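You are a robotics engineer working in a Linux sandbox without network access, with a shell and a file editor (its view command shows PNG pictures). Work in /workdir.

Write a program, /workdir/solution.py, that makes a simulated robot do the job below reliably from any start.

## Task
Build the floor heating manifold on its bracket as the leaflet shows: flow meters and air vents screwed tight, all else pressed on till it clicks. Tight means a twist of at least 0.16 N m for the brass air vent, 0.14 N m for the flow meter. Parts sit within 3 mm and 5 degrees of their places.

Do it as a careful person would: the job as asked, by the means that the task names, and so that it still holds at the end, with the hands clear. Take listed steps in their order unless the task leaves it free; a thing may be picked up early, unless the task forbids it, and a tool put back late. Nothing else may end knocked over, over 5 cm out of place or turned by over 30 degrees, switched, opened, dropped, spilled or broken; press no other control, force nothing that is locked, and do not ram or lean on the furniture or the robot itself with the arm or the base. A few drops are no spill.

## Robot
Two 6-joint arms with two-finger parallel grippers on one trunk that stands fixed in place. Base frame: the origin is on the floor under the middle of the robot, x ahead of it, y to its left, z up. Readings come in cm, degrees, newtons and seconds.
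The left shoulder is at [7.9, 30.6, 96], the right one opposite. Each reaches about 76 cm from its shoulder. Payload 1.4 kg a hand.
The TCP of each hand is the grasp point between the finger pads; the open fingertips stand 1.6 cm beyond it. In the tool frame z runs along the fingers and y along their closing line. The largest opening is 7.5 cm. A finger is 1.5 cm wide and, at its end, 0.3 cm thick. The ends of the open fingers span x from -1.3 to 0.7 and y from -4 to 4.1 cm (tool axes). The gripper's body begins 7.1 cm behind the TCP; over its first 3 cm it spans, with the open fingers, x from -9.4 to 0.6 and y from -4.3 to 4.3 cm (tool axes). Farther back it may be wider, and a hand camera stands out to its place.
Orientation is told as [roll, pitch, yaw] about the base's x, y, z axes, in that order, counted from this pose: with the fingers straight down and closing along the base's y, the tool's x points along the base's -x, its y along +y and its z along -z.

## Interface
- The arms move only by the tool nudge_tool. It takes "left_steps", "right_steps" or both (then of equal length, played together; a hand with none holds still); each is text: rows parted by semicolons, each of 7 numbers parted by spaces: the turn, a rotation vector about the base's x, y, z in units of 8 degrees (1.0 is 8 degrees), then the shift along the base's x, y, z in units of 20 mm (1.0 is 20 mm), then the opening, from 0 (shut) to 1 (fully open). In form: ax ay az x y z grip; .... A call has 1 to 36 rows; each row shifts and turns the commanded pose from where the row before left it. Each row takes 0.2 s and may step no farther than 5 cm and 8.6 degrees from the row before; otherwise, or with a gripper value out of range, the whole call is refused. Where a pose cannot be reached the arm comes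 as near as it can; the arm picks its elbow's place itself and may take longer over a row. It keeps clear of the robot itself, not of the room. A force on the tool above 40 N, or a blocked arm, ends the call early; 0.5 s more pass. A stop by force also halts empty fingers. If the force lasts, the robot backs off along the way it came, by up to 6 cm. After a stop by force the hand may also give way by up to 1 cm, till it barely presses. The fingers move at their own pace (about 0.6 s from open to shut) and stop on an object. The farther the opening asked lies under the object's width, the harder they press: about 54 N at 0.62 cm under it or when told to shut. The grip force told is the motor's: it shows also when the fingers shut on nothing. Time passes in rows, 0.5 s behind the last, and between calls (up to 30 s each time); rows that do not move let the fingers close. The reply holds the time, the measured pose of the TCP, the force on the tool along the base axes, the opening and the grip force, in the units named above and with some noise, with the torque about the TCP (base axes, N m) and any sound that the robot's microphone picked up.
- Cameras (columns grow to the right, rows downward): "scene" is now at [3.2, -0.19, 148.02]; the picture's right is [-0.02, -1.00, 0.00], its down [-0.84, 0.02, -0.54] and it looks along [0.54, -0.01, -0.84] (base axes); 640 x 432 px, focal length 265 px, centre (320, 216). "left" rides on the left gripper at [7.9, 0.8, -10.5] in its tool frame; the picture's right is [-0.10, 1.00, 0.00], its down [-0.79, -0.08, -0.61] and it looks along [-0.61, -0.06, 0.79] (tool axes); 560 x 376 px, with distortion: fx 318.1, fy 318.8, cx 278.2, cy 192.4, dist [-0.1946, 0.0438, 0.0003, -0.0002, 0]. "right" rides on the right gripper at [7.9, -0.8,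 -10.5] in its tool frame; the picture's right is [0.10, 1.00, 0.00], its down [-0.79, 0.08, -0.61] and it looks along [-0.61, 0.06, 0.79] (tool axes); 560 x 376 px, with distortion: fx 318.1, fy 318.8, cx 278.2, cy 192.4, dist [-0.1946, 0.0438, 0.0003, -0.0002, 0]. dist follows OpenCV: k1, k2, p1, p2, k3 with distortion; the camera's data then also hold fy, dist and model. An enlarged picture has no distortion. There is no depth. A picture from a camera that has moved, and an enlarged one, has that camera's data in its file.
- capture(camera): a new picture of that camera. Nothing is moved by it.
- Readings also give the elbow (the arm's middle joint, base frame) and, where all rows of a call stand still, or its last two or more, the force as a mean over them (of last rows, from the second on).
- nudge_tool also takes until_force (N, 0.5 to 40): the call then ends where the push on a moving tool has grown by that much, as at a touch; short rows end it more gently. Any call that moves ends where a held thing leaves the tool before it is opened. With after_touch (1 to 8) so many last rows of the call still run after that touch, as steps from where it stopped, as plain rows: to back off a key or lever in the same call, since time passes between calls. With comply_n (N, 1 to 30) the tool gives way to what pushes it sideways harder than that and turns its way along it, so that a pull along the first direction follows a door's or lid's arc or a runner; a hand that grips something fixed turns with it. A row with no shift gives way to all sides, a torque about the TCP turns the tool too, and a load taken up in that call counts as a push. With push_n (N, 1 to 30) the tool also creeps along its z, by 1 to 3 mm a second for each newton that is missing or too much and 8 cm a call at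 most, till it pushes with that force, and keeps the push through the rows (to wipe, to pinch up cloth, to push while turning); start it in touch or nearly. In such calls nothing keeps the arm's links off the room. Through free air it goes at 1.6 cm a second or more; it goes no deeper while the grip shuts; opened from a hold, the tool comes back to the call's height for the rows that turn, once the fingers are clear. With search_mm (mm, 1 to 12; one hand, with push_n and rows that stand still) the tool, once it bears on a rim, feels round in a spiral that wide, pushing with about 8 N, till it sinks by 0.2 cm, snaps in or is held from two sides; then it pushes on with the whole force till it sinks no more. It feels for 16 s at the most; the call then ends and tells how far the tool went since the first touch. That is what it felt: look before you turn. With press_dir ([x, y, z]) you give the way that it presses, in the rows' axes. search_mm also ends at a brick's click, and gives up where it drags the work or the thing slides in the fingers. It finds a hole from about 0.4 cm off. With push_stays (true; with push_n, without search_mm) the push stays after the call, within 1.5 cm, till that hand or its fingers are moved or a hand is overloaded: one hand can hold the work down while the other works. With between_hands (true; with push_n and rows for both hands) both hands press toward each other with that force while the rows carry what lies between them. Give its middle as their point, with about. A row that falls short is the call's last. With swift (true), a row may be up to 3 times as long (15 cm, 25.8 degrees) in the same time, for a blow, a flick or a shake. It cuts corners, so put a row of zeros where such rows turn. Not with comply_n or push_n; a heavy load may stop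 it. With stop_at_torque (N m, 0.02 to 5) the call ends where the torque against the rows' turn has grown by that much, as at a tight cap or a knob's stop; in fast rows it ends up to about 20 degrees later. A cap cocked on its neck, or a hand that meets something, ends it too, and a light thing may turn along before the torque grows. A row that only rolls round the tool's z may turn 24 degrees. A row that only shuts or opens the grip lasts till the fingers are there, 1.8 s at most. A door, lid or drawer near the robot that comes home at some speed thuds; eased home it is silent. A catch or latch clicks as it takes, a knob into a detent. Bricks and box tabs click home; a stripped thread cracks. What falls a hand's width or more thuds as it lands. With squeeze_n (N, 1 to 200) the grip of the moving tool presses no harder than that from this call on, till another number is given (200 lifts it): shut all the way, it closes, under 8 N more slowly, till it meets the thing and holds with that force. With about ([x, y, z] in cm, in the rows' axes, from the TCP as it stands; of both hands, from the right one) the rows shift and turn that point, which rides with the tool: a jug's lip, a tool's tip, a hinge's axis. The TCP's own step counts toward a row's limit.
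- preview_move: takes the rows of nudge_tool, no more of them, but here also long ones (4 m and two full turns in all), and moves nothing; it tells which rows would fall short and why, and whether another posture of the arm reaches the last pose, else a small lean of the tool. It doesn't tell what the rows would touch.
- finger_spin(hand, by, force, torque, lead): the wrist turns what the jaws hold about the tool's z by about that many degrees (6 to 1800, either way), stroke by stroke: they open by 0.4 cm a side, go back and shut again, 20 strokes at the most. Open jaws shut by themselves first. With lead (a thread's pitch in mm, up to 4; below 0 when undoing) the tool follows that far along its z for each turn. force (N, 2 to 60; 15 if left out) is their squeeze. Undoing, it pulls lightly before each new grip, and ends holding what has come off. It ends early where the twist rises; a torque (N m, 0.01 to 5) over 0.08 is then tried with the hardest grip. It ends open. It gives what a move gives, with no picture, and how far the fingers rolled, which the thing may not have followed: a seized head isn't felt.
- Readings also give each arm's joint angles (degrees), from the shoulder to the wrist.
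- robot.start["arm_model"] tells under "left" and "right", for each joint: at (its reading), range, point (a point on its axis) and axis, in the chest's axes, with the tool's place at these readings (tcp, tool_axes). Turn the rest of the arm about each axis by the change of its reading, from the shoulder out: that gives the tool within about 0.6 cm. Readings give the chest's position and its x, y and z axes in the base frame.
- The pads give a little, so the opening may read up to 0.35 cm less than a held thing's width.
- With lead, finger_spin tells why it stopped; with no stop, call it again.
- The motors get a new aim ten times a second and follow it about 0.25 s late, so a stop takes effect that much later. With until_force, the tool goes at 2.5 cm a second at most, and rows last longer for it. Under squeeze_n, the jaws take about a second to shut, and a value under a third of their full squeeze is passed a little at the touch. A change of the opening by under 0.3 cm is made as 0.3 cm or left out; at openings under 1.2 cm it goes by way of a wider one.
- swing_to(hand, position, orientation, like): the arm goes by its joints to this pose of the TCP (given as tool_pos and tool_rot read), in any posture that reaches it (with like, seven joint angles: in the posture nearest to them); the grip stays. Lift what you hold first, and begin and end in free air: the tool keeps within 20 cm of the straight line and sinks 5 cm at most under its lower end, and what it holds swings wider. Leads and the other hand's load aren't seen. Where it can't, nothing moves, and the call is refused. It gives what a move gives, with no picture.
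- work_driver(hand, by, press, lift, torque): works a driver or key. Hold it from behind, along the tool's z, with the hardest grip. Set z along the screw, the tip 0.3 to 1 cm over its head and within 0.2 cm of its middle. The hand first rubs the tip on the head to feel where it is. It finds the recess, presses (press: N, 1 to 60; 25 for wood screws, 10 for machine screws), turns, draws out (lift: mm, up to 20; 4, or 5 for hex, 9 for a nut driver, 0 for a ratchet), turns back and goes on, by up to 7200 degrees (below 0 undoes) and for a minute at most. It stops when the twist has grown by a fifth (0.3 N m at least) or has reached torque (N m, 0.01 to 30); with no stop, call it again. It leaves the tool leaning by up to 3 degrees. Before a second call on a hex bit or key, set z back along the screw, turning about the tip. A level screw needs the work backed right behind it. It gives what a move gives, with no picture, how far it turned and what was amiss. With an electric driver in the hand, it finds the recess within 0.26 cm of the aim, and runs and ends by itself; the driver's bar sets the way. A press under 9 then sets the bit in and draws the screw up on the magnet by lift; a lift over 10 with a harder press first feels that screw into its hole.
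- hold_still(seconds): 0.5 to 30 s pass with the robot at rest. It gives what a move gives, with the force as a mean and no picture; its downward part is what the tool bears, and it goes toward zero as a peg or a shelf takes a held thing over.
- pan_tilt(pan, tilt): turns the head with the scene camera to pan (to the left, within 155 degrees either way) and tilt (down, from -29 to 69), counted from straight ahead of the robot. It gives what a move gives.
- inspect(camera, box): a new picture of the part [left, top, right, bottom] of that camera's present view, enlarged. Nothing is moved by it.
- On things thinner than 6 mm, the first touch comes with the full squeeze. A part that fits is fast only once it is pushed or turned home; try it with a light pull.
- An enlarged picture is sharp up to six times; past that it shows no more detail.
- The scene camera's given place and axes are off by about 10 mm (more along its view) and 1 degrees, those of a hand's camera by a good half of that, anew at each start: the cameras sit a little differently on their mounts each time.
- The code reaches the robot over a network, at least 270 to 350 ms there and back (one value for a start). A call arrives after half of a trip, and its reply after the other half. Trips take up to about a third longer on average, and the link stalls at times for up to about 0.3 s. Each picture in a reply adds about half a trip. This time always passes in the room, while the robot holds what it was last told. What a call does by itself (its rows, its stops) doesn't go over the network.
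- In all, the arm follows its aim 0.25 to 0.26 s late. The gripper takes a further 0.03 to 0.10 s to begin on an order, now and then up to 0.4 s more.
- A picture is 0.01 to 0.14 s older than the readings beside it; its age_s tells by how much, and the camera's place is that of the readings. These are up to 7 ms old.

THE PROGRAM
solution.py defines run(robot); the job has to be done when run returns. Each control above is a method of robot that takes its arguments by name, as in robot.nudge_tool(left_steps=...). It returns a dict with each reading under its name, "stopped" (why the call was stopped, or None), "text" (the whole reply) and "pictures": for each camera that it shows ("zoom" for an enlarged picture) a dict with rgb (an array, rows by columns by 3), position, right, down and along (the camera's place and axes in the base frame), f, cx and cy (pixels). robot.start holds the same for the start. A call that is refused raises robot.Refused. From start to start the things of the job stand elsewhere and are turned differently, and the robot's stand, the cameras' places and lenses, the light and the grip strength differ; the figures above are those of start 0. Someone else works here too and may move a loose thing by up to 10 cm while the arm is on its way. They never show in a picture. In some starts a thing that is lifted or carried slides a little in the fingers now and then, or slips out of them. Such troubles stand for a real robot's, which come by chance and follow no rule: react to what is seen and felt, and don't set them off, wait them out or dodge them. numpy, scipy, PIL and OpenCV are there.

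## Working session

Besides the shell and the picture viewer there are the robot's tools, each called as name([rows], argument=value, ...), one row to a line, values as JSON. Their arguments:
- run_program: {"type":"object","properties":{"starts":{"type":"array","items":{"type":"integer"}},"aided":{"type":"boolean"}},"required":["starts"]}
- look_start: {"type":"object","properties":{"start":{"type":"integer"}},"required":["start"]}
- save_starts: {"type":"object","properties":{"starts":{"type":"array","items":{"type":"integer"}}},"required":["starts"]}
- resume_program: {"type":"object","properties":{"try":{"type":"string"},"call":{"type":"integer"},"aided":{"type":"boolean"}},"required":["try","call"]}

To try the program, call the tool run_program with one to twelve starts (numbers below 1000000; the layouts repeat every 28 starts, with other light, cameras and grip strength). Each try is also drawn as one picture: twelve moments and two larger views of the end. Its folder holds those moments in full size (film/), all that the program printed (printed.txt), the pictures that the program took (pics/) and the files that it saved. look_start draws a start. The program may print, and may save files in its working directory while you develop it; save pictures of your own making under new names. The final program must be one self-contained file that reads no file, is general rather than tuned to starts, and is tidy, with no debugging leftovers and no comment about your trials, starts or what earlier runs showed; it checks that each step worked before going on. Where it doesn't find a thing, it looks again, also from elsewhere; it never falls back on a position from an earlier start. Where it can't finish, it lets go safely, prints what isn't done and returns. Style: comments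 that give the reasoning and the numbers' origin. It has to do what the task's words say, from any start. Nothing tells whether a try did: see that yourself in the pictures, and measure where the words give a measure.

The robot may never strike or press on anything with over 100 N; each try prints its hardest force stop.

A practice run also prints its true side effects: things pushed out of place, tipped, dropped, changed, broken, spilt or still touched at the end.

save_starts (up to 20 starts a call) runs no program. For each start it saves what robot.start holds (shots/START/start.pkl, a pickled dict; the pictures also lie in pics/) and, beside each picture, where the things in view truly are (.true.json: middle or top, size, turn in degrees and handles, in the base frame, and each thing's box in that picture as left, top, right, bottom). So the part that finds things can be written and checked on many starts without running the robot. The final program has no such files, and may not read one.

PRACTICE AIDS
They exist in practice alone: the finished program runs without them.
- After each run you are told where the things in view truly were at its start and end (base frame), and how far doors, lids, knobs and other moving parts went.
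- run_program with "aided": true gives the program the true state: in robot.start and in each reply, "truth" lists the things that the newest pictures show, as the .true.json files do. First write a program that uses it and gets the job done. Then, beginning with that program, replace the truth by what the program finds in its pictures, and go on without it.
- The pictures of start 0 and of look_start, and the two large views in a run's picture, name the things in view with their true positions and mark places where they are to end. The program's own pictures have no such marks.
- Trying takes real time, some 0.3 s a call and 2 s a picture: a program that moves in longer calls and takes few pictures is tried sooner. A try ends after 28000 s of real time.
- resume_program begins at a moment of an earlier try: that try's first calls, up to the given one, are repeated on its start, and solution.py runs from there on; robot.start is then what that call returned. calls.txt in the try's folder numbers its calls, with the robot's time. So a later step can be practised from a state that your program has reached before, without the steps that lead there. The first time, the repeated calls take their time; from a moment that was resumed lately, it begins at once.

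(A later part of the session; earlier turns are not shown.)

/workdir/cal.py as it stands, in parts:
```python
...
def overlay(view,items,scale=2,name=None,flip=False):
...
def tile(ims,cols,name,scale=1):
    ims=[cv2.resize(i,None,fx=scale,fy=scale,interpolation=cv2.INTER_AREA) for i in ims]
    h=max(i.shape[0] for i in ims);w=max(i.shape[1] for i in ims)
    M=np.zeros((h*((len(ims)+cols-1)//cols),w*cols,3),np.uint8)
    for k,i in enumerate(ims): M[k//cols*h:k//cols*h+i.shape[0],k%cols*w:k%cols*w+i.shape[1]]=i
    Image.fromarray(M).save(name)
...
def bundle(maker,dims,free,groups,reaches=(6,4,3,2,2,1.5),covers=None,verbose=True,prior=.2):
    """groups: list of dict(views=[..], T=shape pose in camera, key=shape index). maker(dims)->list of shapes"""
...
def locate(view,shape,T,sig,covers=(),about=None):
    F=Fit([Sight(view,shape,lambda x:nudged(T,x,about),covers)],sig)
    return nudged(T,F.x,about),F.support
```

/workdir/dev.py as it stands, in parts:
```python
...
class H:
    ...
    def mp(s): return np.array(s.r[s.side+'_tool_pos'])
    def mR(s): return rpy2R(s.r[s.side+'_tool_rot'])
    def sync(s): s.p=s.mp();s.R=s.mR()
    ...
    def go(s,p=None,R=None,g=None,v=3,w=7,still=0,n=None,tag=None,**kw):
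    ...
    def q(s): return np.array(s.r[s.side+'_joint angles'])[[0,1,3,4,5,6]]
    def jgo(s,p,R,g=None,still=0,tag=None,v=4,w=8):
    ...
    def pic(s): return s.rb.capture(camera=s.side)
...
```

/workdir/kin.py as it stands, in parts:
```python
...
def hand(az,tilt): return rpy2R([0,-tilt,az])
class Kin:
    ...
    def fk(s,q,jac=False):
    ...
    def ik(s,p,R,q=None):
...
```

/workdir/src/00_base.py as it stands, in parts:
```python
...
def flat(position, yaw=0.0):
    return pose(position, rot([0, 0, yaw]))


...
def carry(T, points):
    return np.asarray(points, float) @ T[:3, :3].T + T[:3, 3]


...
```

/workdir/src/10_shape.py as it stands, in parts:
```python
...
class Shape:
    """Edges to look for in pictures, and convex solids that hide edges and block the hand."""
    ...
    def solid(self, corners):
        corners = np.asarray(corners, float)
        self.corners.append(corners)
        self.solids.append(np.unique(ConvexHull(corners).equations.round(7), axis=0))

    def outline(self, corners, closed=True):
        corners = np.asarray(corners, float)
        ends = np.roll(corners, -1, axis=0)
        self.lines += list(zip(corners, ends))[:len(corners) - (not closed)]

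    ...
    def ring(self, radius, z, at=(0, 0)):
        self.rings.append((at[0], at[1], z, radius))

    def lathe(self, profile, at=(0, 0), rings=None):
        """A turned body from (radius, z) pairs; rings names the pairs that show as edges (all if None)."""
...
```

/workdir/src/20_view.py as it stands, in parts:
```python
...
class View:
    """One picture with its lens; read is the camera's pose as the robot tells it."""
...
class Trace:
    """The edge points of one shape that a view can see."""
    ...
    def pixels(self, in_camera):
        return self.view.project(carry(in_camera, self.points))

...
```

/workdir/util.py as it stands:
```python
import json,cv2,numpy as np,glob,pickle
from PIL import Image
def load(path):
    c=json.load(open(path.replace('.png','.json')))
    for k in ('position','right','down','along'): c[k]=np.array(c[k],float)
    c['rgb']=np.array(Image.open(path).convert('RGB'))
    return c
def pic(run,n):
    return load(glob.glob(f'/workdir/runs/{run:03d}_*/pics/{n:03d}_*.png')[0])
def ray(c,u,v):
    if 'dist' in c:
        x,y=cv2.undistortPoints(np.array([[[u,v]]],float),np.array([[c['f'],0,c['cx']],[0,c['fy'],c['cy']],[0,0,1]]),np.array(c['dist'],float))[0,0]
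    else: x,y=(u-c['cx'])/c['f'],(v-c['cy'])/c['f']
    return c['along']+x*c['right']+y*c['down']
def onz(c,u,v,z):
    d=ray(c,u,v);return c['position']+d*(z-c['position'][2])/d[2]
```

```bash
cd /workdir
cat > c5.py <<'EOF'
from cal import *
D=dict(vr=1.6,vz0=1.55,vz1=4.8,vr2=1.33,vz2=5.0,vcr=.42,vcz=5.8,vk=1.63,vkz=4.0,
 mr=1.27,mz1=2.4,mr2=1.1,mz2=2.6,mt=.75,mtz=6.25,mt2=.62,
 tr=2.0,tz1=3.1,tr2=1.85,tf=1.65,
 hb=1.95,hz0=.9,hr=2.0,hz1=4.7,hr2=1.65,hz2=5.0,hc=1.0,
 cr=1.6,cz=1.75,ci=.85,cg=1.0,
 bw=1.6,bh=3.2,by0=-13.9,by1=13.6,sr=1.15,sz=.7,sr2=1.05,sz2=.8,si=.9,vy=-11.8,ty=11.8,pr=.75,pz=2.0,pr2=.68,pi=.5,ph=.33,b0=8.0,b1=9.0,gr=1.3,gz0=.45,gz=1.3,gr2=1.12,gz2=1.5,n0=13.9,n1=16.4,nr=1.75,ti=.2)
def bar(d,blue):
    s=Shape();w=d['bw'];h=d['bh']
    s.box((-w+.03,w-.03),(d['by0'],d['by1']),(0,h-.03),'')
    for sg in (-1,1):
        for y in (d['b0'],d['b1']):
            s.outline([(-w+.3,sg*y,h+.01),(w-.3,sg*y,h+.01)],False)
            for sx in (-1,1): s.outline([(sx*w,sg*y,.3),(sx*w,sg*y,h-.3)],False)
    for y in [d['vy']]+([] if blue else [-5.5,0,5.5]):
        s.lathe([(d['sr'],h),(d['sr'],h+d['sz']),(d['sr2'],h+d['sz2'])],(0,y));s.ring(d['si'],h+d['sz2'],(0,y))
    if blue:
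        for y in (-5.5,0,5.5): s.lathe([(d['gr'],h+d['gz0']),(d['gr'],h+d['gz']),(d['gr2'],h+d['gz2'])],(0,y))
    s.lathe([(d['pr'],h),(d['pr'],h+d['pz'])],(0,d['ty']));s.ring(d['pi'],h+d['pz'],(0,d['ty']))
    hexa=[[(d['nr']*np.sin(a),y,h/2+d['nr']*np.cos(a)) for a in np.arange(6)*np.pi/3] for y in (d['n0'],d['n1'])]
    s.solid(hexa[0]+hexa[1]);s.outline(hexa[0]);s.outline(hexa[1])
    for a,b in zip(*hexa): s.outline([a,b],False)
    return s
def mk(d):
    v=Shape();v.lathe([(d['vr'],d['vz0']),(d['vr'],d['vkz']),(d['vk'],d['vkz']+.01),(d['vk'],d['vz1']),(d['vr2'],d['vz2']),(d['vcr'],d['vz2']),(d['vcr'],d['vcz'])],rings=(0,3,4,5,6))
    m=Shape();m.lathe([(d['mr'],.8),(d['mr'],d['mz1']),(d['mr2'],d['mz2']),(d['mt'],d['mz2']),(d['mt'],d['mtz']),(d['mt2'],6.4)],rings=(0,1,2,3,5))
    t=Shape();t.lathe([(d['tr'],2),(d['tr'],d['tz1']),(d['tr2'],3.3)]);t.ring(d['tf'],3.3)
    h=Shape();h.lathe([(d['hb'],0),(d['hb'],d['hz0']),(d['hr'],d['hz0']),(d['hr'],d['hz1']),(d['hr2'],d['hz2']),(d['hc'],d['hz2']),(d['hc'],5.4)],rings=(0,2,3,4,5,6))
    c=Shape();c.lathe([(d['cr'],0),(d['cr'],d['cz'])]);c.ring(d['ci'],1.8)
    return [v,m,t,h,c,bar(d,0),bar(d,1)]
if __name__=='__main__':
  G=[];S=mk(D)
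  def add(key,P,pics,yaw=0,sig=[.7,.7,.7,2,2,2.5]):
    V=[View(pic(*a)) for a in pics];T0=inv(V[0].read)@flat(P,yaw)
    T,sc=locate(V[0],S[key],T0,sig);print(key,pics,round(sc,2),gap(T,T0))
    G.append(dict(views=V,T=T,key=key,prior=T0,sig=sig))
  hs=[.6,.6,.6,.3,.3,.3]
  add(0,[62.7,-28.1,75.4],[(6,26),(6,28)]);add(0,[61.3,-40,75.4],[(6,26)]);add(0,[62.7,-28.1,75.4],[(6,5)],sig=hs)
  add(1,[68,-34.7,75.4],[(6,26),(6,29)]);add(1,[68,-34.7,75.4],[(6,5)],sig=hs)
  add(2,[56.2,-27.3,74.2],[(6,26),(6,30)]);add(2,[54.8,-39.2,74.2],[(6,26)]);add(2,[56.2,-27.3,74.2],[(6,5)],sig=hs)
  add(3,[44.8,-20.9,74],[(6,35),(6,36)]);add(3,[44.8,-20.9,74],[(3,9)],sig=hs)
  add(4,[44.7,-14.5,74],[(6,35),(6,37)]);add(4,[44.7,-14.5,74],[(3,9)],sig=hs)
  for key,c in ((5,np.array([49.3,28.2,76.6])),(6,np.array([52.4,20.8,76.6]))):
    c=c+1.2*np.array([np.cos(.4),np.sin(.4),0])
    add(key,c,[(3,7)],113,hs)
    add(key,c,[(7,14),(7,15),(7,13)],113);add(key,c,[(7,22),(7,21)],113);add(key,c,[(6,10),(6,9)],113);add(key,c,[(6,16),(6,15)],113)
  D=bundle(mk,D,[k for k in D if k not in('vcz','tr','hr','cr','bh','ti')],G,(8,6,5,4,4,3,3,2,2,2),prior=.1)
  import pickle;pickle.dump(D,open('tmp/parts.pkl','wb'))
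  S=mk(D)
  def ov(g,i): v=g['views'][i];return overlay(v,[(Trace(v,S[g['key']],g['T'],(),7).pixels(g['T']),(0,255,0))],1,flip=True)
  tile([ov(G[0],1),ov(G[3],1),ov(G[5],1),ov(G[8],1),ov(G[10],1),ov(G[13],0),ov(G[14],0),ov(G[18],0),ov(G[19],0)],3,'tmp/a.png')
EOF
time python3 c5.py
```

```text
0 [(6, 26), (6, 28)] 0.7 [ 0.429  0.315  1.053 -2.129 -0.23  -2.258]
0 [(6, 26)] 0.67 [-0.     1.051  1.219 -2.376 -0.292 -3.399]
0 [(6, 5)] 0.69 [-0.333 -0.555  0.705  0.081  0.038 -0.024]
1 [(6, 26), (6, 29)] 0.78 [ 0.269  0.834  0.58   0.929 -0.    -2.375]
1 [(6, 5)] 0.79 [-0.526 -0.287  0.008  0.134 -0.09   0.058]
2 [(6, 26), (6, 30)] 0.7 [-0.016  0.228  0.563 -0.071 -0.113 -3.592]
2 [(6, 26)] 0.7 [-0.154  0.958  0.816  0.043 -0.091 -3.129]
2 [(6, 5)] 0.74 [-0.484 -0.517  0.206  0.051  0.13  -0.084]
3 [(6, 35), (6, 36)] 0.61 [ 0.203  0.964  0.517 -3.011 -1.126 -2.139]
3 [(3, 9)] 0.59 [-0.523 -0.523 -0.01  -0.105 -0.229  0.147]
4 [(6, 35), (6, 37)] 0.89 [ 0.146  0.618 -0.065 -2.431 -0.719 -1.306]
4 [(3, 9)] 0.9 [-0.708 -0.593 -1.189  0.138 -0.023  0.015]
5 [(3, 7)] 0.65 [-0.098 -0.301 -0.152 -0.086  0.422  0.549]
5 [(7, 14), (7, 15), (7, 13)] 0.56 [ 1.182  0.214 -0.403  2.446 -0.267  0.189]
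5 [(7, 22), (7, 21)] 0.51 [ 0.299 -0.574  0.02   0.942 -0.102  2.205]
5 [(6, 10), (6, 9)] 0.54 [ 1.558  0.205 -0.043  3.116  2.272  1.469]
5 [(6, 16), (6, 15)] 0.49 [ 0.247 -1.078  0.844  1.096 -0.604 -0.845]
6 [(3, 7)] 0.68 [-0.013 -0.301 -0.745 -0.649  0.473  0.41 ]
6 [(7, 14), (7, 15), (7, 13)] 0.6 [ 1.493  0.325 -0.927  2.44   1.464  2.663]
6 [(7, 22), (7, 21)] 0.46 [ 0.172 -0.997  0.94   1.814 -0.443  1.382]
6 [(6, 10), (6, 9)] 0.47 [1.917 0.191 0.456 1.181 2.541 3.483]
6 [(6, 16), (6, 15)] 0.52 [ 0.194 -1.189  0.915  1.966  0.269  0.262]
{'vr': 1.619, 'vz0': 1.745, 'vz1': 4.818, 'vr2': 1.421, 'vz2': 5.02, 'vcr': 0.385, 'vk': 1.61, 'vkz': 4.0, 'mr': 1.271, 'mz1': 2.476, 'mr2': 1.183, 'mz2': 2.585, 'mt': 0.802, 'mtz': 6.25, 'mt2': 0.609, 'tz1': 3.099, 'tr2': 1.847, 'tf': 1.678, 'hb': 1.947, 'hz0': 1.273, 'hz1': 4.777, 'hr2': 1.797, 'hz2': 4.978, 'hc': 1.036, 'cz': 1.795, 'ci': 0.826, 'cg': 1.0, 'bw': 1.605, 'by0': -13.9, 'by1': 13.6, 'sr': 1.17, 'sz': 0.759, 'sr2': 1.063, 'sz2': 0.843, 'si': 0.831, 'vy': -11.729, 'ty': 11.845, 'pr': 0.802, 'pz': 2.106, 'pr2': 0.68, 'pi': 0.501, 'ph': 0.33, 'b0': 8.207, 'b1': 8.992, 'gr': 1.353, 'gz0': 0.419, 'gz': 1.418, 'gr2': 1.191, 'gz2': 1.601, 'n0': 13.931, 'n1': 16.243, 'nr': 1.757}
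[[(114.0, 0.48, 0.36), (390.0, 0.41, 0.34)], [(116.0, 0.58, 0.31)], [(123.0, 0.57, 0.33)], [(98.0, 0.58, 0.35), (456.0, 0.69, 0.23)], [(108.0, 0.73, 0.24)], [(175.0, 0.41, 0.42), (515.0, 0.49, 0.29)], [(178.0, 0.55, 0.3)], [(152.0, 0.49, 0.36)], [(232.0, 0.6, 0.3), (594.0, 0.58, 0.28)], [(246.0, 0.62, 0.28)], [(90.0, 0.55, 0.36), (327.0, 0.66, 0.27)], [(104.0, 0.67, 0.3)], [(497.0, 0.4, 0.43)], [(421.0, 0.35, 0.42), (670.0, 0.3, 0.43), (313.0, 0.31, 0.48)], [(316.0, 0.3, 0.42), (405.0, 0.3, 0.46)], [(436.0, 0.37, 0.42), (357.0, 0.38, 0.44)], [(471.0, 0.38, 0.39), (393.0, 0.35, 0.45)], [(496.0, 0.57, 0.33)], [(557.0, 0.58, 0.3), (511.0, 0.61, 0.29), (250.0, 0.43, 0.42)], [(297.0, 0.47, 0.35), (382.0, 0.37, 0.37)], [(447.0, 0.42, 0.39), (243.0, 0.41, 0.42)], [(283.0, 0.47, 0.37), (324.0, 0.47, 0.39)]]
real	0m26.601s
user	0m46.669s
sys	0m0.204s
```

View /workdir/tmp/a.png

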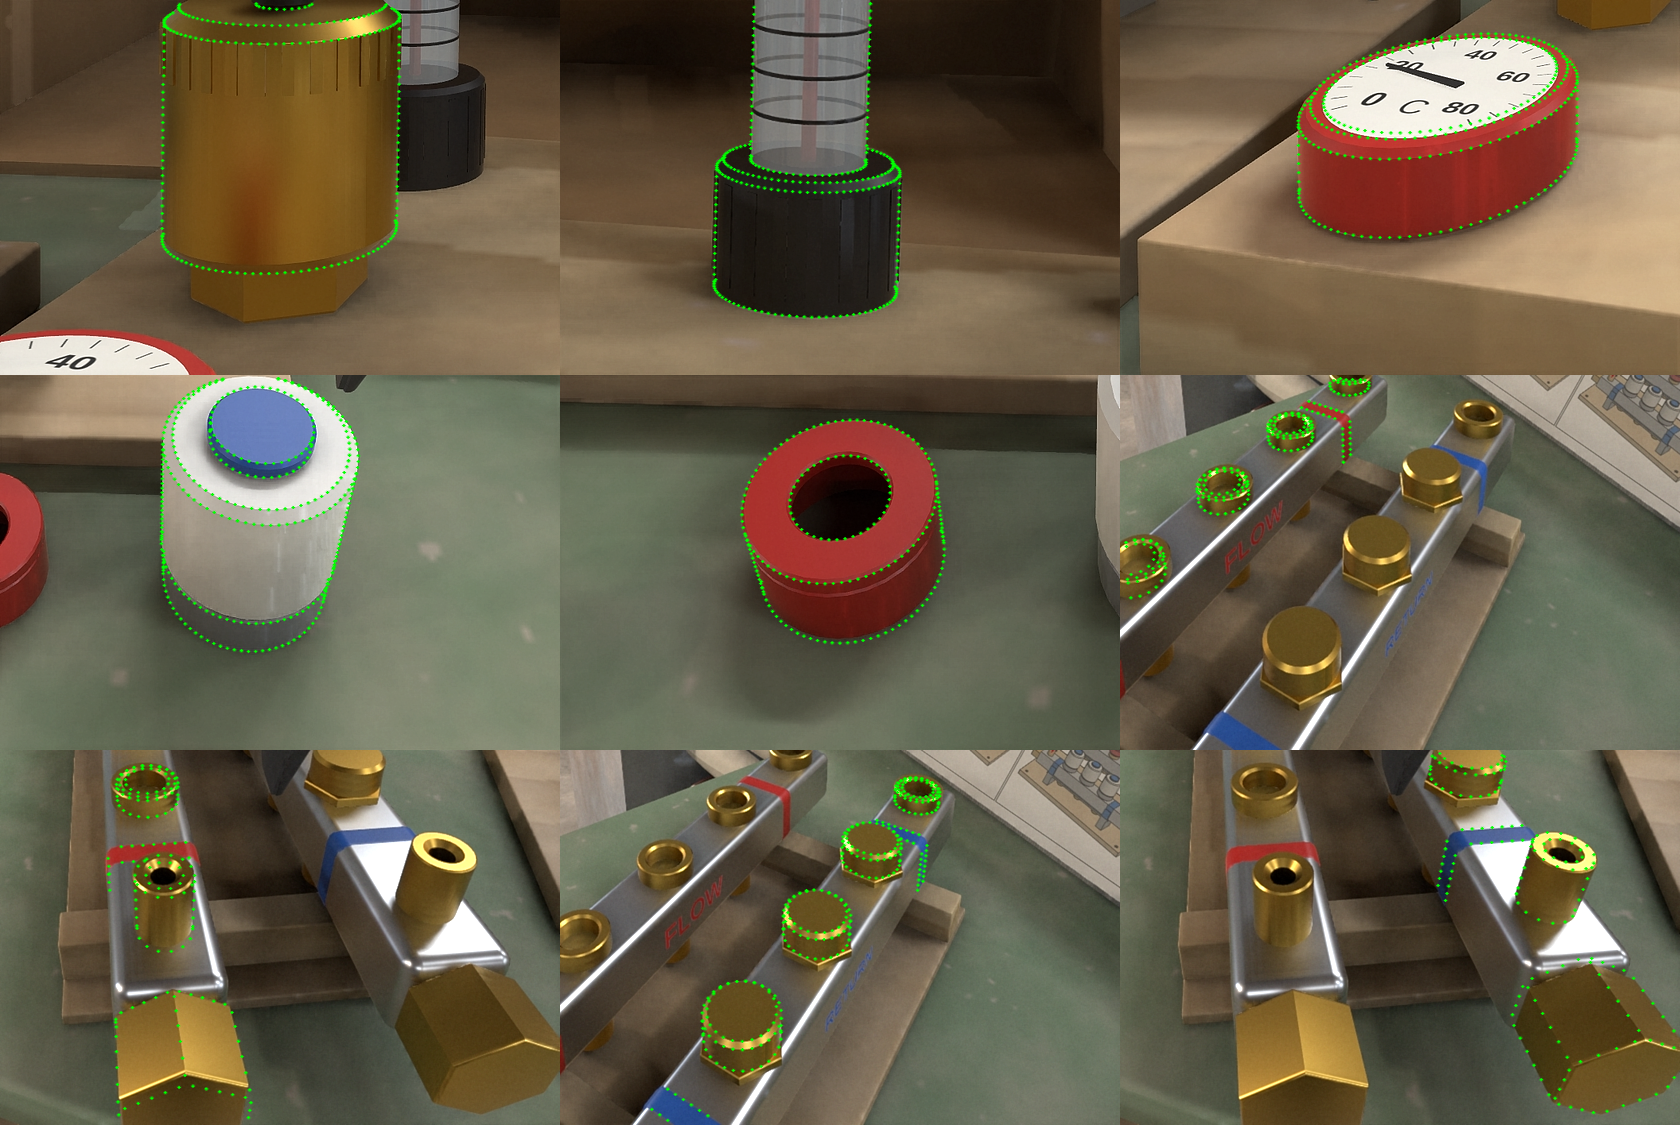

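```bash
cd /workdir; python3 - <<'EOF'
s=open('c5.py').read()
s=s.replace("  G=[];S=mk(D)","  import pickle;D=pickle.load(open('tmp/parts.pkl','rb'));D.update(vy=-11.8,ty=11.8,pz=2.1,sz=.7,sz2=.8,sr=1.15,sr2=1.05,si=.85,n1=16.2,b0=8.2,b1=9.0,vz0=1.7);G=[];S=mk(D)")
s=s.replace("c=c+1.2*","c=c+.75*").replace("print(key,pics,round(sc,2),gap(T,T0))","print(key,pics,round(sc,2),gap(T,T0)) if key>4 else 0").replace("(8,6,5,4,4,3,3,2,2,2),prior=.1","(4,4,3,3,2,2,2),prior=.1").replace("open('tmp/parts.pkl','wb')","open('tmp/parts2.pkl','wb')")
s=s.replace("tile([ov(G[0],1),ov(G[3],1),ov(G[5],1),ov(G[8],1),ov(G[10],1),ov(G[13],0),ov(G[14],0),ov(G[18],0),ov(G[19],0)],3,'tmp/a.png')","tile([ov(G[13],1),ov(G[14],0),ov(G[16],0)],3,'tmp/a.png')")
open('c5.py','w').write(s)
EOF
python3 c5.py
```

```text
5 [(3, 7)] 0.77 [-0.546 -0.773  0.53   0.325  0.261  0.414]
5 [(7, 14), (7, 15), (7, 13)] 0.53 [ 0.841  0.443 -0.009  0.272 -0.203  2.509]
5 [(7, 22), (7, 21)] 0.63 [ 0.53  -0.557  0.732  2.04   0.269  1.443]
5 [(6, 10), (6, 9)] 0.59 [ 1.156  0.153  0.718 -0.879  2.327  1.835]
5 [(6, 16), (6, 15)] 0.59 [ 0.449 -0.755  0.753  1.875 -0.657  0.665]
6 [(3, 7)] 0.82 [-0.364 -0.681 -0.043 -0.349  0.077  0.573]
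6 [(7, 14), (7, 15), (7, 13)] 0.79 [ 1.097 -0.007  0.752  0.567  0.159  2.153]
6 [(7, 22), (7, 21)] 0.73 [ 0.408 -0.669  0.912  1.662 -0.211  1.148]
6 [(6, 10), (6, 9)] 0.77 [ 1.241  0.033  1.082 -0.276  0.85   2.463]
6 [(6, 16), (6, 15)] 0.76 [ 0.508 -0.92   0.764  1.548 -0.35  -0.186]
{'vr': 1.636, 'vz0': 1.807, 'vz1': 4.784, 'vr2': 1.447, 'vz2': 5.001, 'vcr': 0.362, 'vk': 1.614, 'vkz': 4.0, 'mr': 1.273, 'mz1': 2.479, 'mr2': 1.185, 'mz2': 2.589, 'mt': 0.804, 'mtz': 6.25, 'mt2': 0.607, 'tz1': 3.098, 'tr2': 1.851, 'tf': 1.681, 'hb': 1.942, 'hz0': 1.294, 'hz1': 4.775, 'hr2': 1.798, 'hz2': 4.977, 'hc': 1.04, 'cz': 1.791, 'ci': 0.83, 'cg': 1.0, 'bw': 1.619, 'by0': -13.9, 'by1': 13.6, 'sr': 1.196, 'sz': 0.728, 'sr2': 1.088, 'sz2': 0.821, 'si': 0.811, 'vy': -11.775, 'ty': 11.784, 'pr': 0.819, 'pz': 2.116, 'pr2': 0.68, 'pi': 0.507, 'ph': 0.33, 'b0': 8.2, 'b1': 8.981, 'gr': 1.353, 'gz0': 0.434, 'gz': 1.436, 'gr2': 1.187, 'gz2': 1.612, 'n0': 13.895, 'n1': 16.145, 'nr': 1.753}
[[(111.0, 0.55, 0.33), (387.0, 0.55, 0.3)], [(122.0, 0.55, 0.33)], [(121.0, 0.58, 0.33)], [(98.0, 0.58, 0.35), (456.0, 0.69, 0.23)], [(108.0, 0.72, 0.25)], [(175.0, 0.42, 0.41), (515.0, 0.48, 0.3)], [(178.0, 0.55, 0.3)], [(152.0, 0.49, 0.36)], [(232.0, 0.61, 0.29), (594.0, 0.57, 0.29)], [(246.0, 0.63, 0.27)], [(89.0, 0.62, 0.33), (326.0, 0.43, 0.4)], [(104.0, 0.67, 0.29)], [(505.0, 0.49, 0.38)], [(436.0, 0.33, 0.42), (673.0, 0.29, 0.43), (317.0, 0.35, 0.46)], [(338.0, 0.41, 0.39), (419.0, 0.37, 0.43)], [(439.0, 0.34, 0.42), (349.0, 0.37, 0.43)], [(476.0, 0.42, 0.38), (388.0, 0.41, 0.4)], [(495.0, 0.59, 0.32)], [(562.0, 0.6, 0.3), (512.0, 0.62, 0.29), (252.0, 0.44, 0.42)], [(292.0, 0.57, 0.29), (387.0, 0.41, 0.35)], [(441.0, 0.58, 0.29), (241.0, 0.5, 0.37)], [(283.0, 0.52, 0.35), (329.0, 0.47, 0.39)]]
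```

View /workdir/tmp/a.png

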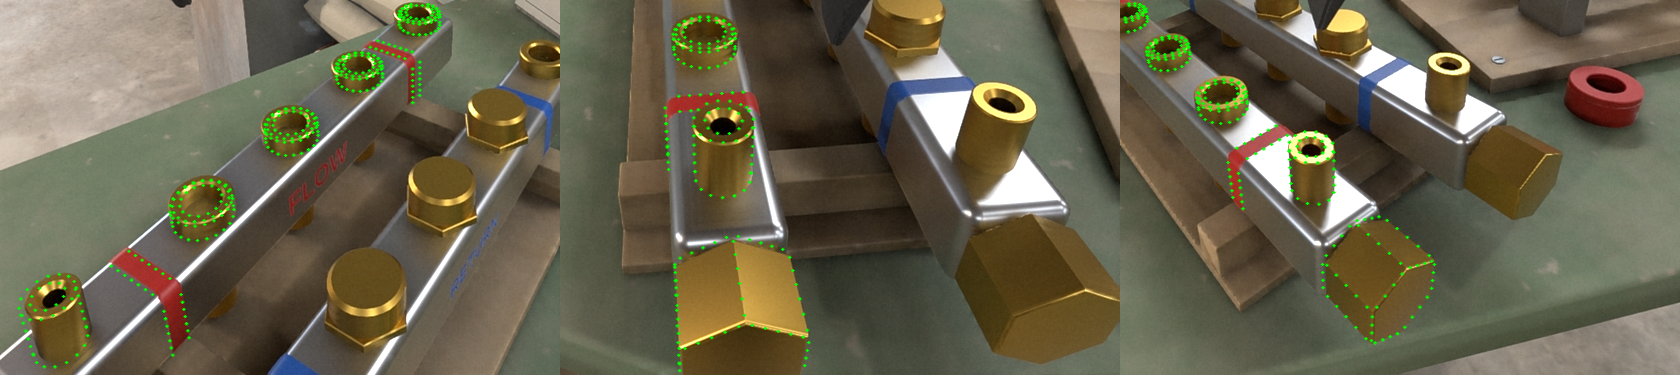

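```bash
cd /workdir
cat > exp.py <<'EOF'
import pickle
def run(robot):
    R=H(robot,'right');log=[]
    def rec(tag):
        qc,_=R.K.ik(R.p,R.R,R.q());r=R.r
        log.append(dict(tag=tag,qc=qc,q=R.q(),pc=R.p.copy(),p=R.mp(),R=R.mR(),F=r['right_force'],T=r['right_torque'],t=r['time'],st=r['stopped']))
        print(tag,r['time'],'dq',(qc-R.q()).round(1),'dp',(R.p-R.mp()).round(2),'p',R.mp(),r['right_tool_rot'],r['right_force'],r['right_torque'],r['stopped'] or '')
    R.jgo([50,-14,97],hand(20,40),g=0);R.go([62.3,-9.2,90],hand(20,50),still=3);rec('start')
    rng=np.random.default_rng(0);c=R.p.copy()
    for i in range(14):
        R.go(c+rng.normal(size=3)*(.5 if i<7 else .15),still=3);rec('rand')
    for i in range(3): R.r=robot.hold_still(seconds=1.5);rec('hold')
    R.go([62.3,-9.2,85.2],still=3);rec('above');R.pic()
    for i in range(16):
        R.go(R.p+[0,0,-.4],still=3);rec('down')
        if i in (5,10,15): R.pic()
        if abs(R.r['right_force'][2])>32 or R.r['stopped']:break
    R.pic()
    R.r=robot.hold_still(seconds=3);rec('hold')
    R.go([62.3,-9.2,87],still=3);rec('up')
    R.go(R.p+[0,0,-6],v=.3,until_force=6);rec('until');print(R.r['text'])
    R.go(R.p+[0,0,3],still=3);rec('up3');R.sync()
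    R.go(R.p+[0,0,-2.7],still=3);rec('near')
    R.go(still=14,push_n=25,press_dir=[0,0,-1]);rec('push');print(R.r['text']);R.pic()
    R.r=robot.hold_still(seconds=1);rec('hold')
    R.go(R.p+[0,0,3],still=3);rec('up3')
    pickle.dump(log,open('log.pkl','wb'))
EOF
cat kin.py dev.py exp.py > solution.py
```

```text
(no output)
```

run_program(starts=[0], aided=true)

```text
start 0: the program ran to its end; ended at 76 s after 44 calls; force stops 2, the hardest at 41 N; side effects: none; picture: runs/009_start0/film.png
truly, at the start (base frame, cm): red flow bar middle [49.3, 28.2, 78.3], turned 23.0 degrees; blue return bar middle [52.4, 20.8, 78.3], turned 23.0 degrees; flow meter middle [68.7, -28.8, 78.6], turned -97.0 degrees; flow meter middle [68.0, -34.7, 78.6], turned -97.0 degrees; flow meter middle [67.2, -40.7, 78.6], turned -97.0 degrees; red locking collar middle [45.2, 4.8, 74.9], turned -81.0 degrees; red locking collar middle [41.5, -7.4, 74.9], turned -108.0 degrees; red locking collar middle [44.7, -14.5, 74.9], turned -66.0 degrees; brass air vent middle [62.7, -28.1, 78.3], turned -97.0 degrees; brass air vent middle [61.3, -40.0, 78.3], turned -97.0 degrees; white valve head middle [44.8, -20.9, 76.7], turned -63.0 degrees; white valve head middle [46.9, -34.9, 76.7], turned -100.0 degrees; white valve head middle [43.7, -44.6, 76.7], turned -88.0 degrees; red thermometer middle [56.2, -27.3, 75.8], turned -97.0 degrees; blue thermometer middle [54.8, -39.2, 75.8], turned -97.0 degrees; bar rest middle [51.5, 24.8, 75.3], turned -67.0 degrees
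truly, at the end (base frame, cm): red flow bar middle [49.3, 28.2, 78.3], turned 23.0 degrees; blue return bar middle [52.4, 20.8, 78.3], turned 23.0 degrees; flow meter middle [68.7, -28.8, 78.6], turned -97.0 degrees; red locking collar middle [45.2, 4.8, 74.9], turned -81.0 degrees; red locking collar middle [41.5, -7.4, 74.9], turned -108.0 degrees; red locking collar middle [44.7, -14.5, 74.9], turned -66.0 degrees; brass air vent middle [62.7, -28.1, 78.3], turned -97.0 degrees; white valve head middle [44.8, -20.9, 76.7], turned -63.0 degrees; white valve head middle [46.9, -34.9, 76.7], turned -100.0 degrees; red thermometer middle [56.2, -27.3, 75.8], turned -97.0 degrees; drilled parts block middle [61.7, -34.0, 75.1], turned -97.0 degrees; wiring chart middle [84.0, -29.0, 87.2], turned 90.0 degrees; manifold leaflet middle [81.4, 15.9, 87.3], turned -98.0 degrees; bar rest middle [51.5, 24.8, 75.3], turned -67.0 degrees
1.0]]
head pan, tilt: [-1.4, 57.2]
stops so far: 1, the hardest at 41 N
stopped in row 20 (right hand): the force on the tool changed by as much as was asked; the commanded pose now lies on the row's line, as far along as the tool got
up3 66.2 dq [ 0.1  2.5  1.9 -2.3  0.5 -0.3] dp [-0.62 -0.29 -3.18] p [62.92 -8.91 87.18] [0.9, -52.1, 19.4] [3.0, 1.1, 0.2] [0.02, -0.04, 0.05] 
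near 67.8 dq [-0.1  0.8 -0.1 -1.2 -0.1  0. ] dp [ 0.29  0.04 -0.4 ] p [62.63 -8.95 84.88] [0.9, -51.5, 19.4] [0.0, -0.2, 0.4] [0.02, 0.03, 0.0] 
 r t 71.8 cmd [62.92 -8.91 84.48] p [64.22, -8.36, 84.15] [1.2, -57.0, 19.2] F [4.0, 1.4, -0.6] T [0.05, -0.06, 0.03] w 0.0 0.7 ['stops so far: 2, the hardest at 41 N', 'stopped in row 15 (right hand): the force on the tool passed its limit at 40 N (the readings are from after the stop); the commanded pose is now the measured one']
push 71.8 dq [ 0.  -1.7 -1.3  7.9  0.1  0. ] dp [-1.3  -0.55  0.33] p [64.22 -8.36 84.15] [1.2, -57.0, 19.2] [4.0, 1.4, -0.6] [0.05, -0.06, 0.03] stopped in row 15 (right hand): the force on the tool passed its limit at 40 N (the readings are from after the stop); the commanded pose is now the measured one
time: 71.8
left_tool_pos: [29.95, 39.14, 100.14]
left_tool_rot: [0.3, 0.7, 0.6]
left_force: [-0.8, 0.2, -0.8]
left_mean force: [-0.06, 0.06, 0.06]
left_torque: [-0.01, 0.0, -0.05]
left_gripper_width: 7.51
left_finger_force: 0.0
left_joint angles: [-17.6, 6.2, 0.0, 93.3, 81.0, 90.5, -17.1]
left_elbow: [10.59, 31.5, 122.19]
right_tool_pos: [64.22, -8.36, 84.15]
right_tool_rot: [1.2, -57.0, 19.2]
right_force: [4.0, 1.4, -0.6]
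right_mean force: [-15.1, -5.95, 19.8]
right_torque: [0.05, -0.06, 0.03]
right_gripper_width: 0.0
right_finger_force: 0.7
right_joint angles: [20.2, 49.9, 0.0, 82.4, -9.3, 89.6, 0.5]
right_elbow: [26.81, -22.29, 113.0]
right joints allow a turn about the tool's z of: [120.0, -120.0]
chest position: [-0.01, -0.01, 95.99]
chest axes: [[1.0, 0.0, 0.0], [0.0, 1.0, 0.0], [0.0, 0.0, 1.0]]
head pan, tilt: [-1.4, 57.2]
stops so far: 2, the hardest at 41 N
stopped in row 15 (right hand): the force on the tool passed its limit at 40 N (the readings are from after the stop); the commanded pose is now the measured one
hold 74.1 dq [ 0.  -1.6 -1.3  7.9  0.   0. ] dp [-1.3  -0.52  0.28] p [64.22 -8.39 84.2 ] [1.2, -57.0, 19.2] [3.8, 0.4, -0.6] [0.01, -0.02, 0.02] 
up3 75.7 dq [ 0.  -1.3 -2.2  6.9  0.1  0. ] dp [-0.84 -0.3   0.86] p [63.76 -8.61 86.62] [1.1, -55.5, 19.3] [0.9, -0.1, -1.8] [0.01, 0.0, 0.02]
```

```bash
cd /workdir; grep -v -E "^(left_|right_|chest|head|time|right j)" runs/009_start0/printed.txt | cut -c1-400; ls runs/009_start0 runs/009_start0/pics | tr '\n' ' '
```

```text
start 4.5 dq [ 0.   0.1  0.1 -0.7  0.1 -0.3] dp [0.18 0.05 0.  ] p [62.12 -9.25 90.  ] [0.5, -49.5, 19.5] [0.0, -0.4, 1.6] [0.01, 0.06, 0.0] 
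rand 6.1 dq [ 0.   0.  -0.2  0.1  0.2 -0.3] dp [0.08 0.   0.12] p [62.28 -9.27 90.2 ] [0.5, -49.9, 19.5] [-0.4, -1.2, -0.3] [0.03, -0.01, -0.04] 
rand 7.7 dq [ 0.  -0.1  0.2 -0.3  0.  -0.5] dp [ 0.05 -0.03  0.07] p [62.3  -9.44 90.11] [0.5, -49.8, 19.3] [0.6, 0.6, 0.6] [0.01, 0.04, 0.0] 
rand 9.2 dq [-0.   0.3 -0.4  0.2  0.2 -0.1] dp [ 0.12 -0.03 -0.14] p [62.83 -8.7  89.79] [0.4, -50.1, 19.8] [-2.8, -1.4, -0.5] [-0.01, -0.03, -0.03] 
rand 10.8 dq [-0.1 -0.4  0.1 -0.6  0.1 -0.3] dp [ 0.21 -0.    0.47] p [61.46 -9.51 89.55] [0.4, -49.1, 19.6] [3.6, 1.3, 0.2] [0.01, 0.0, -0.02] 
rand 12.4 dq [ 0.1 -0.4  0.2 -0.7  0.3 -0.1] dp [0.2  0.03 0.47] p [60.94 -9.34 88.91] [0.4, -49.1, 19.9] [3.0, 1.4, -0.4] [0.01, 0.05, 0.01] 
rand 14.0 dq [-0.1  0.3 -0.1  0.6 -0.1 -0.4] dp [-0.12 -0.16 -0.36] p [62.05 -9.31 90.2 ] [0.4, -50.7, 19.5] [-3.2, -0.7, -0.8] [0.02, -0.04, -0.03] 
rand 15.6 dq [ 0.   0.3 -0.2  0.6  0.3  0. ] dp [-0.11 -0.11 -0.32] p [62.62 -8.57 90.26] [0.3, -50.7, 20.0] [-2.9, -1.5, 0.0] [0.06, -0.03, 0.01] 
rand 17.1 dq [-0.2 -0.2  0.4  0.4 -0.1 -0.4] dp [-0.21 -0.2  -0.19] p [62.71 -9.1  90.24] [0.3, -50.6, 19.5] [0.9, 0.9, -0.7] [0.02, -0.02, -0.03] 
rand 18.7 dq [-0.  -0.2  0.1  0.1  0.  -0.3] dp [-0.03 -0.09  0.04] p [62.47 -9.1  89.85] [0.3, -50.1, 19.6] [2.4, 0.8, -0.7] [0.03, 0.0, -0.01] 
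rand 20.3 dq [-0.1 -0.4  0.3 -0.2  0.  -0.3] dp [ 0.   -0.08  0.28] p [62.16 -9.19 89.75] [0.3, -49.7, 19.6] [4.1, 0.8, 0.0] [0.05, 0.0, -0.01] 
rand 21.9 dq [-0.  -0.4  0.2 -0.3 -0.  -0.3] dp [ 0.09 -0.09  0.31] p [62.06 -9.14 89.67] [0.3, -49.6, 19.7] [2.8, 0.7, 0.3] [0.01, 0.01, 0.05] 
rand 23.5 dq [-0.1  0.  -0.2  0.3 -0.1 -0.3] dp [ 0.   -0.06  0.02] p [62.38 -9.11 90.03] [0.3, -50.1, 19.6] [-1.9, -1.0, -0.9] [0.04, -0.02, 0.02] 
rand 25.1 dq [-0.  -0.4  0.1  0.1 -0.  -0.3] dp [ 0.01 -0.09  0.29] p [62.19 -9.13 89.83] [0.3, -49.8, 19.7] [2.3, 1.4, 0.3] [0.0, 0.02, 0.02] 
rand 26.7 dq [-0.2  0.1 -0.3  0.6 -0.2 -0.4] dp [-0.04 -0.13 -0.08] p [62.56 -9.26 90.31] [0.3, -50.4, 19.5] [-2.1, -0.6, -0.6] [0.03, -0.05, 0.01] 
hold 29.0 dq [-0.2  0.1 -0.3  0.6 -0.2 -0.4] dp [-0.06 -0.13 -0.1 ] p [62.58 -9.26 90.33] [0.3, -50.5, 19.5] [-2.2, -0.7, -0.9] [0.02, -0.03, 0.0] 
hold 31.2 dq [-0.2  0.1 -0.2  0.6 -0.2 -0.4] dp [-0.07 -0.12 -0.12] p [62.59 -9.27 90.35] [0.3, -50.5, 19.5] [-1.0, 0.0, -1.0] [0.05, 0.0, -0.02] 
hold 33.5 dq [-0.1  0.1 -0.2  0.6 -0.2 -0.4] dp [-0.09 -0.11 -0.15] p [62.61 -9.28 90.38] [0.3, -50.5, 19.5] [-1.5, -0.8, -0.4] [0.01, -0.03, -0.01] 
above 35.3 dq [ 0.   0.3 -0.3 -0.4 -0.1 -0.3] dp [ 0.18  0.1  -0.06] p [62.12 -9.3  85.26] [0.3, -49.7, 19.6] [-0.5, -0.5, 1.3] [-0.01, 0.01, 0.01] 
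down 37.4 dq [ 0.   0.3  0.  -0.6 -0.1 -0.3] dp [ 0.1   0.05 -0.16] p [62.2  -9.25 84.96] [0.3, -49.7, 19.6] [-0.3, -0.4, 1.4] [0.01, 0.03, -0.01] 
down 38.9 dq [ 0.   0.4 -0.  -0.6 -0.1 -0.3] dp [ 0.11  0.07 -0.2 ] p [62.19 -9.27 84.6 ] [0.3, -49.8, 19.6] [-0.3, -0.1, 1.7] [0.02, 0.04, 0.0] 
down 40.5 dq [-0.1  0.5  0.1 -0.8 -0.1 -0.3] dp [ 0.13  0.01 -0.36] p [62.17 -9.21 84.36] [0.3, -49.8, 19.6] [-4.2, -1.3, 7.2] [0.01, 0.11, 0.0] 
down 42.1 dq [ 0.   0.8  0.2 -1.3 -0.1 -0.3] dp [ 0.11  0.03 -0.66] p [62.19 -9.23 84.26] [0.3, -49.8, 19.6] [-7.1, -2.4, 12.5] [-0.01, 0.12, -0.01] 
down 43.7 dq [ 0.   1.2  0.3 -1.7 -0.1 -0.3] dp [ 0.11  0.04 -0.97] p [62.19 -9.24 84.17] [0.3, -49.8, 19.6] [-12.3, -4.4, 18.1] [-0.06, 0.14, 0.0] 
down 45.3 dq [ 0.   1.6  0.3 -2.1 -0.1 -0.3] dp [ 0.15  0.05 -1.25] p [62.15 -9.25 84.05] [0.3, -49.9, 19.6] [-15.1, -6.4, 21.5] [-0.03, 0.17, -0.01] 
down 47.3 dq [ 0.   1.9  0.3 -2.4  0.  -0.3] dp [ 0.14  0.06 -1.54] p [62.16 -9.26 83.94] [0.3, -49.9, 19.6] [-19.1, -7.5, 25.9] [-0.05, 0.17, 0.02] 
down 48.9 dq [ 0.   1.9  0.7 -2.6  0.  -0.3] dp [ 0.05  0.02 -1.68] p [62.25 -9.22 83.68] [0.4, -50.0, 19.6] [-22.1, -8.6, 28.7] [-0.06, 0.2, 0.0] 
down 50.5 dq [ 0.   2.1  0.6 -1.9  0.  -0.3] dp [-0.14 -0.08 -1.94] p [62.44 -9.12 83.54] [0.4, -50.7, 19.6] [-20.3, -8.3, 27.5] [-0.1, 0.17, 0.01] 
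down 52.1 dq [-0.1  2.   0.7 -1.3  0.1 -0.3] dp [-0.34 -0.23 -2.12] p [62.64 -8.97 83.32] [0.5, -51.3, 19.6] [-20.8, -7.7, 28.5] [-0.04, 0.13, -0.01] 
 r t 53.3 cmd [62.3 -9.2 80.8] p [63.02, -8.81, 84.16] [0.9, -53.0, 19.4] F [-7.7, -3.7, 9.6] T [-0.03, 0.09, 0.01] w 0.0 0.1 ['stops so far: 1, the hardest at 41 N', 'stopped in row 3 (right hand): the force on the tool passed its limit at 41 N (the readings are from after the stop); the commanded pose is now the measured one']
down 53.3 dq [ 0.   3.1  0.6 -0.8  0.4 -0.3] dp [-0.72 -0.39 -3.36] p [63.02 -8.81 84.16] [0.9, -53.0, 19.4] [-7.7, -3.7, 9.6] [-0.03, 0.09, 0.01] stopped in row 3 (right hand): the force on the tool passed its limit at 41 N (the readings are from after the stop); the commanded pose is now the measured one
hold 58.0 dq [ 0.   3.1  0.7 -0.8  0.4 -0.3] dp [-0.74 -0.4  -3.39] p [63.04 -8.8  84.19] [0.9, -53.0, 19.4] [-10.3, -3.6, 9.7] [-0.04, 0.02, -0.02] 
up 59.9 dq [ 0.1  1.3  1.4 -0.8  0.4 -0.3] dp [-0.52 -0.26 -2.08] p [62.82 -8.94 89.08] [0.9, -51.9, 19.4] [-0.1, -0.1, -0.5] [0.06, -0.01, -0.02] 
 r t 64.7 cmd [62.3 -9.2 81. ] p [62.78, -8.95, 84.6] [1.0, -51.8, 19.3] F [-2.0, -0.8, -0.1] T [0.01, -0.04, -0.02] w 0.0 0.1 ['stops so far: 1, the hardest at 41 N', "stopped in row 20 (right hand): the force on the tool changed by as much as was asked; the commanded pose now lies on the row's line, as far along as the tool got"]
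until 64.7 dq [ 0.1  3.6  1.2 -2.9  0.5 -0.3] dp [-0.48 -0.25 -3.6 ] p [62.78 -8.95 84.6 ] [1.0, -51.8, 19.3] [-2.0, -0.8, -0.1] [0.01, -0.04, -0.02] stopped in row 20 (right hand): the force on the tool changed by as much as was asked; the commanded pose now lies on the row's line, as far along as the tool got
stops so far: 1, the hardest at 41 N
stopped in row 20 (right hand): the force on the tool changed by as much as was asked; the commanded pose now lies on the row's line, as far along as the tool got
up3 66.2 dq [ 0.1  2.5  1.9 -2.3  0.5 -0.3] dp [-0.62 -0.29 -3.18] p [62.92 -8.91 87.18] [0.9, -52.1, 19.4] [3.0, 1.1, 0.2] [0.02, -0.04, 0.05] 
near 67.8 dq [-0.1  0.8 -0.1 -1.2 -0.1  0. ] dp [ 0.29  0.04 -0.4 ] p [62.63 -8.95 84.88] [0.9, -51.5, 19.4] [0.0, -0.2, 0.4] [0.02, 0.03, 0.0] 
 r t 71.8 cmd [62.92 -8.91 84.48] p [64.22, -8.36, 84.15] [1.2, -57.0, 19.2] F [4.0, 1.4, -0.6] T [0.05, -0.06, 0.03] w 0.0 0.7 ['stops so far: 2, the hardest at 41 N', 'stopped in row 15 (right hand): the force on the tool passed its limit at 40 N (the readings are from after the stop); the commanded pose is now the measured one']
push 71.8 dq [ 0.  -1.7 -1.3  7.9  0.1  0. ] dp [-1.3  -0.55  0.33] p [64.22 -8.36 84.15] [1.2, -57.0, 19.2] [4.0, 1.4, -0.6] [0.05, -0.06, 0.03] stopped in row 15 (right hand): the force on the tool passed its limit at 40 N (the readings are from after the stop); the commanded pose is now the measured one
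stops so far: 2, the hardest at 41 N
stopped in row 15 (right hand): the force on the tool passed its limit at 40 N (the readings are from after the stop); the commanded pose is now the measured one
hold 74.1 dq [ 0.  -1.6 -1.3  7.9  0.   0. ] dp [-1.3  -0.52  0.28] p [64.22 -8.39 84.2 ] [1.2, -57.0, 19.2] [3.8, 0.4, -0.6] [0.01, -0.02, 0.02] 
up3 75.7 dq [ 0.  -1.3 -2.2  6.9  0.1  0. ] dp [-0.84 -0.3   0.86] p [63.76 -8.61 86.62] [1.1, -55.5, 19.3] [0.9, -0.1, -1.8] [0.01, 0.0, 0.02] 
runs/009_start0: calls.txt film film.png log.pkl pics printed.txt solution.py  runs/009_start0/pics: 000_left.json 000_left.png 000_right.json 000_right.png 000_scene.json 000_scene.png 026_right.json 026_right.png 035_right.json 035_right.png 042_right.json 042_right.png 043_right.json 043_right.png 054_right.json 054_right.png 
```

```bash
cd /workdir; cat > c6.py <<'EOF'
from cal import *
import pickle,kin
am=pickle.load(open('shots/0/start.pkl','rb'))['arm_model']
K=kin.Kin(am['right'])
L=pickle.load(open('runs/009_start0/log.pkl','rb'))
A=[];B=[]
for l in L:
    if l['st']:break
    p,R,J,_=K.fk(l['q'],True);J[:3]/=100
    tau=J.T@np.r_[l['F'],l['T']];dq=np.radians(l['qc']-l['q'])
    A.append(dq);B.append(tau)
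    if l['tag']!='rand':print(l['tag'],np.degrees(dq).round(1),tau.round(2))
A=np.array(A);B=np.array(B)
for j in range(6):
    c=np.linalg.lstsq(np.c_[A[:,j],np.ones(len(A))],B[:,j],rcond=None)[0];print(j,c,np.std(B[:,j]-c[0]*A[:,j]-c[1]))
exec(open('c1.py').read().split("B=flat")[0].split('from cal import *')[1])
D.update(bz=1.1,rz0=4.4,rz1=8.4,rt=.36,hr=1.04,cin=1.67)
B=flat([52.8,-6.5,74],-.4);T=None
for n in (26,35,42,43,54):
    v=View(pic(9,n));T0=inv(v.read)@B
    T,sc=locate(v,mk(D)[0],T0,[.7,.7,.7,2.5,2.5,2.5],about=[0,0,13])
    C=B@inv(T);tool=np.array([0,0,13.2]);print(n,round(sc,2),'true-read at tip',carry(C,tool)-carry(v.read,tool),gap(C,v.read)[3:],'tip',carry(C,tool))
EOF
python3 c6.py
```

```text
start [ 0.   0.1  0.1 -0.7  0.1 -0.3] [-0.22 -0.86 -0.55 -0.17  0.04  0.01]
hold [-0.2  0.1 -0.3  0.6 -0.2 -0.4] [ 0.06  0.62  0.9   0.54 -0.02  0.01]
hold [-0.2  0.1 -0.2  0.6 -0.2 -0.4] [ 0.19  0.62  0.62  0.32 -0.07  0.06]
hold [-0.1  0.1 -0.2  0.6 -0.2 -0.4] [-0.15  0.3   0.55  0.35  0.05 -0.01]
above [ 0.   0.3 -0.3 -0.4 -0.1 -0.3] [-0.17 -0.67 -0.3  -0.07  0.05 -0.02]
down [ 0.   0.3  0.  -0.6 -0.1 -0.3] [-0.17 -0.74 -0.39 -0.11  0.04  0.01]
down [ 0.   0.4 -0.  -0.6 -0.1 -0.3] [ 0.01 -0.92 -0.53 -0.17 -0.02  0.03]
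down [-0.1  0.5  0.1 -0.8 -0.1 -0.3] [ 0.14 -3.56 -1.37 -0.19 -0.07  0.05]
down [ 0.   0.8  0.2 -1.3 -0.1 -0.3] [ 0.11 -6.23 -2.46 -0.4  -0.04  0.04]
down [ 0.   1.2  0.3 -1.7 -0.1 -0.3] [ 0.08 -8.79 -2.93 -0.2  -0.01 -0.  ]
down [ 0.   1.6  0.3 -2.1 -0.1 -0.3] [ -0.48 -10.31  -3.2   -0.07   0.13  -0.01]
down [ 0.   1.9  0.3 -2.4  0.  -0.3] [ -0.23 -12.31  -3.61   0.03   0.05  -0.02]
down [ 0.   1.9  0.7 -2.6  0.  -0.3] [ -0.24 -13.53  -3.71   0.18   0.06  -0.01]
down [ 0.   2.1  0.6 -1.9  0.  -0.3] [ -0.44 -13.09  -3.82  -0.09   0.14  -0.07]
down [-0.1  2.   0.7 -1.3  0.1 -0.3] [  0.01 -13.71  -4.19  -0.35  -0.01   0.01]
0 [-83.005  -0.11 ] 0.21594564373462904
1 [-345.134   -0.34 ] 1.5863139013967484
2 [-272.29    -0.436] 0.7983735473292922
3 [9.074 0.03 ] 0.38379903186736725
4 [9.454 0.01 ] 0.06627545739859543
5 [-3.565 -0.009] 0.02677614598903838
26 0.8 true-read at tip [-0.195 -0.919 -0.697] [ 2.743  2.147 -1.6  ] tip [ 61.961 -10.095  84.691]
35 0.77 true-read at tip [-0.163 -0.913 -0.34 ] [ 2.867  1.846 -1.546] tip [ 62.026 -10.082  83.838]
42 0.8 true-read at tip [-0.137 -0.892 -0.56 ] [ 2.849  2.005 -1.2  ] tip [62.926 -9.611 83.783]
43 0.8 true-read at tip [-0.139 -0.892 -0.56 ] [ 2.84   2.006 -1.212] tip [62.923 -9.611 83.784]
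54 0.79 true-read at tip [-0.078 -1.059 -0.982] [ 2.732  2.199 -1.159] tip [64.188 -9.368 83.366]
```

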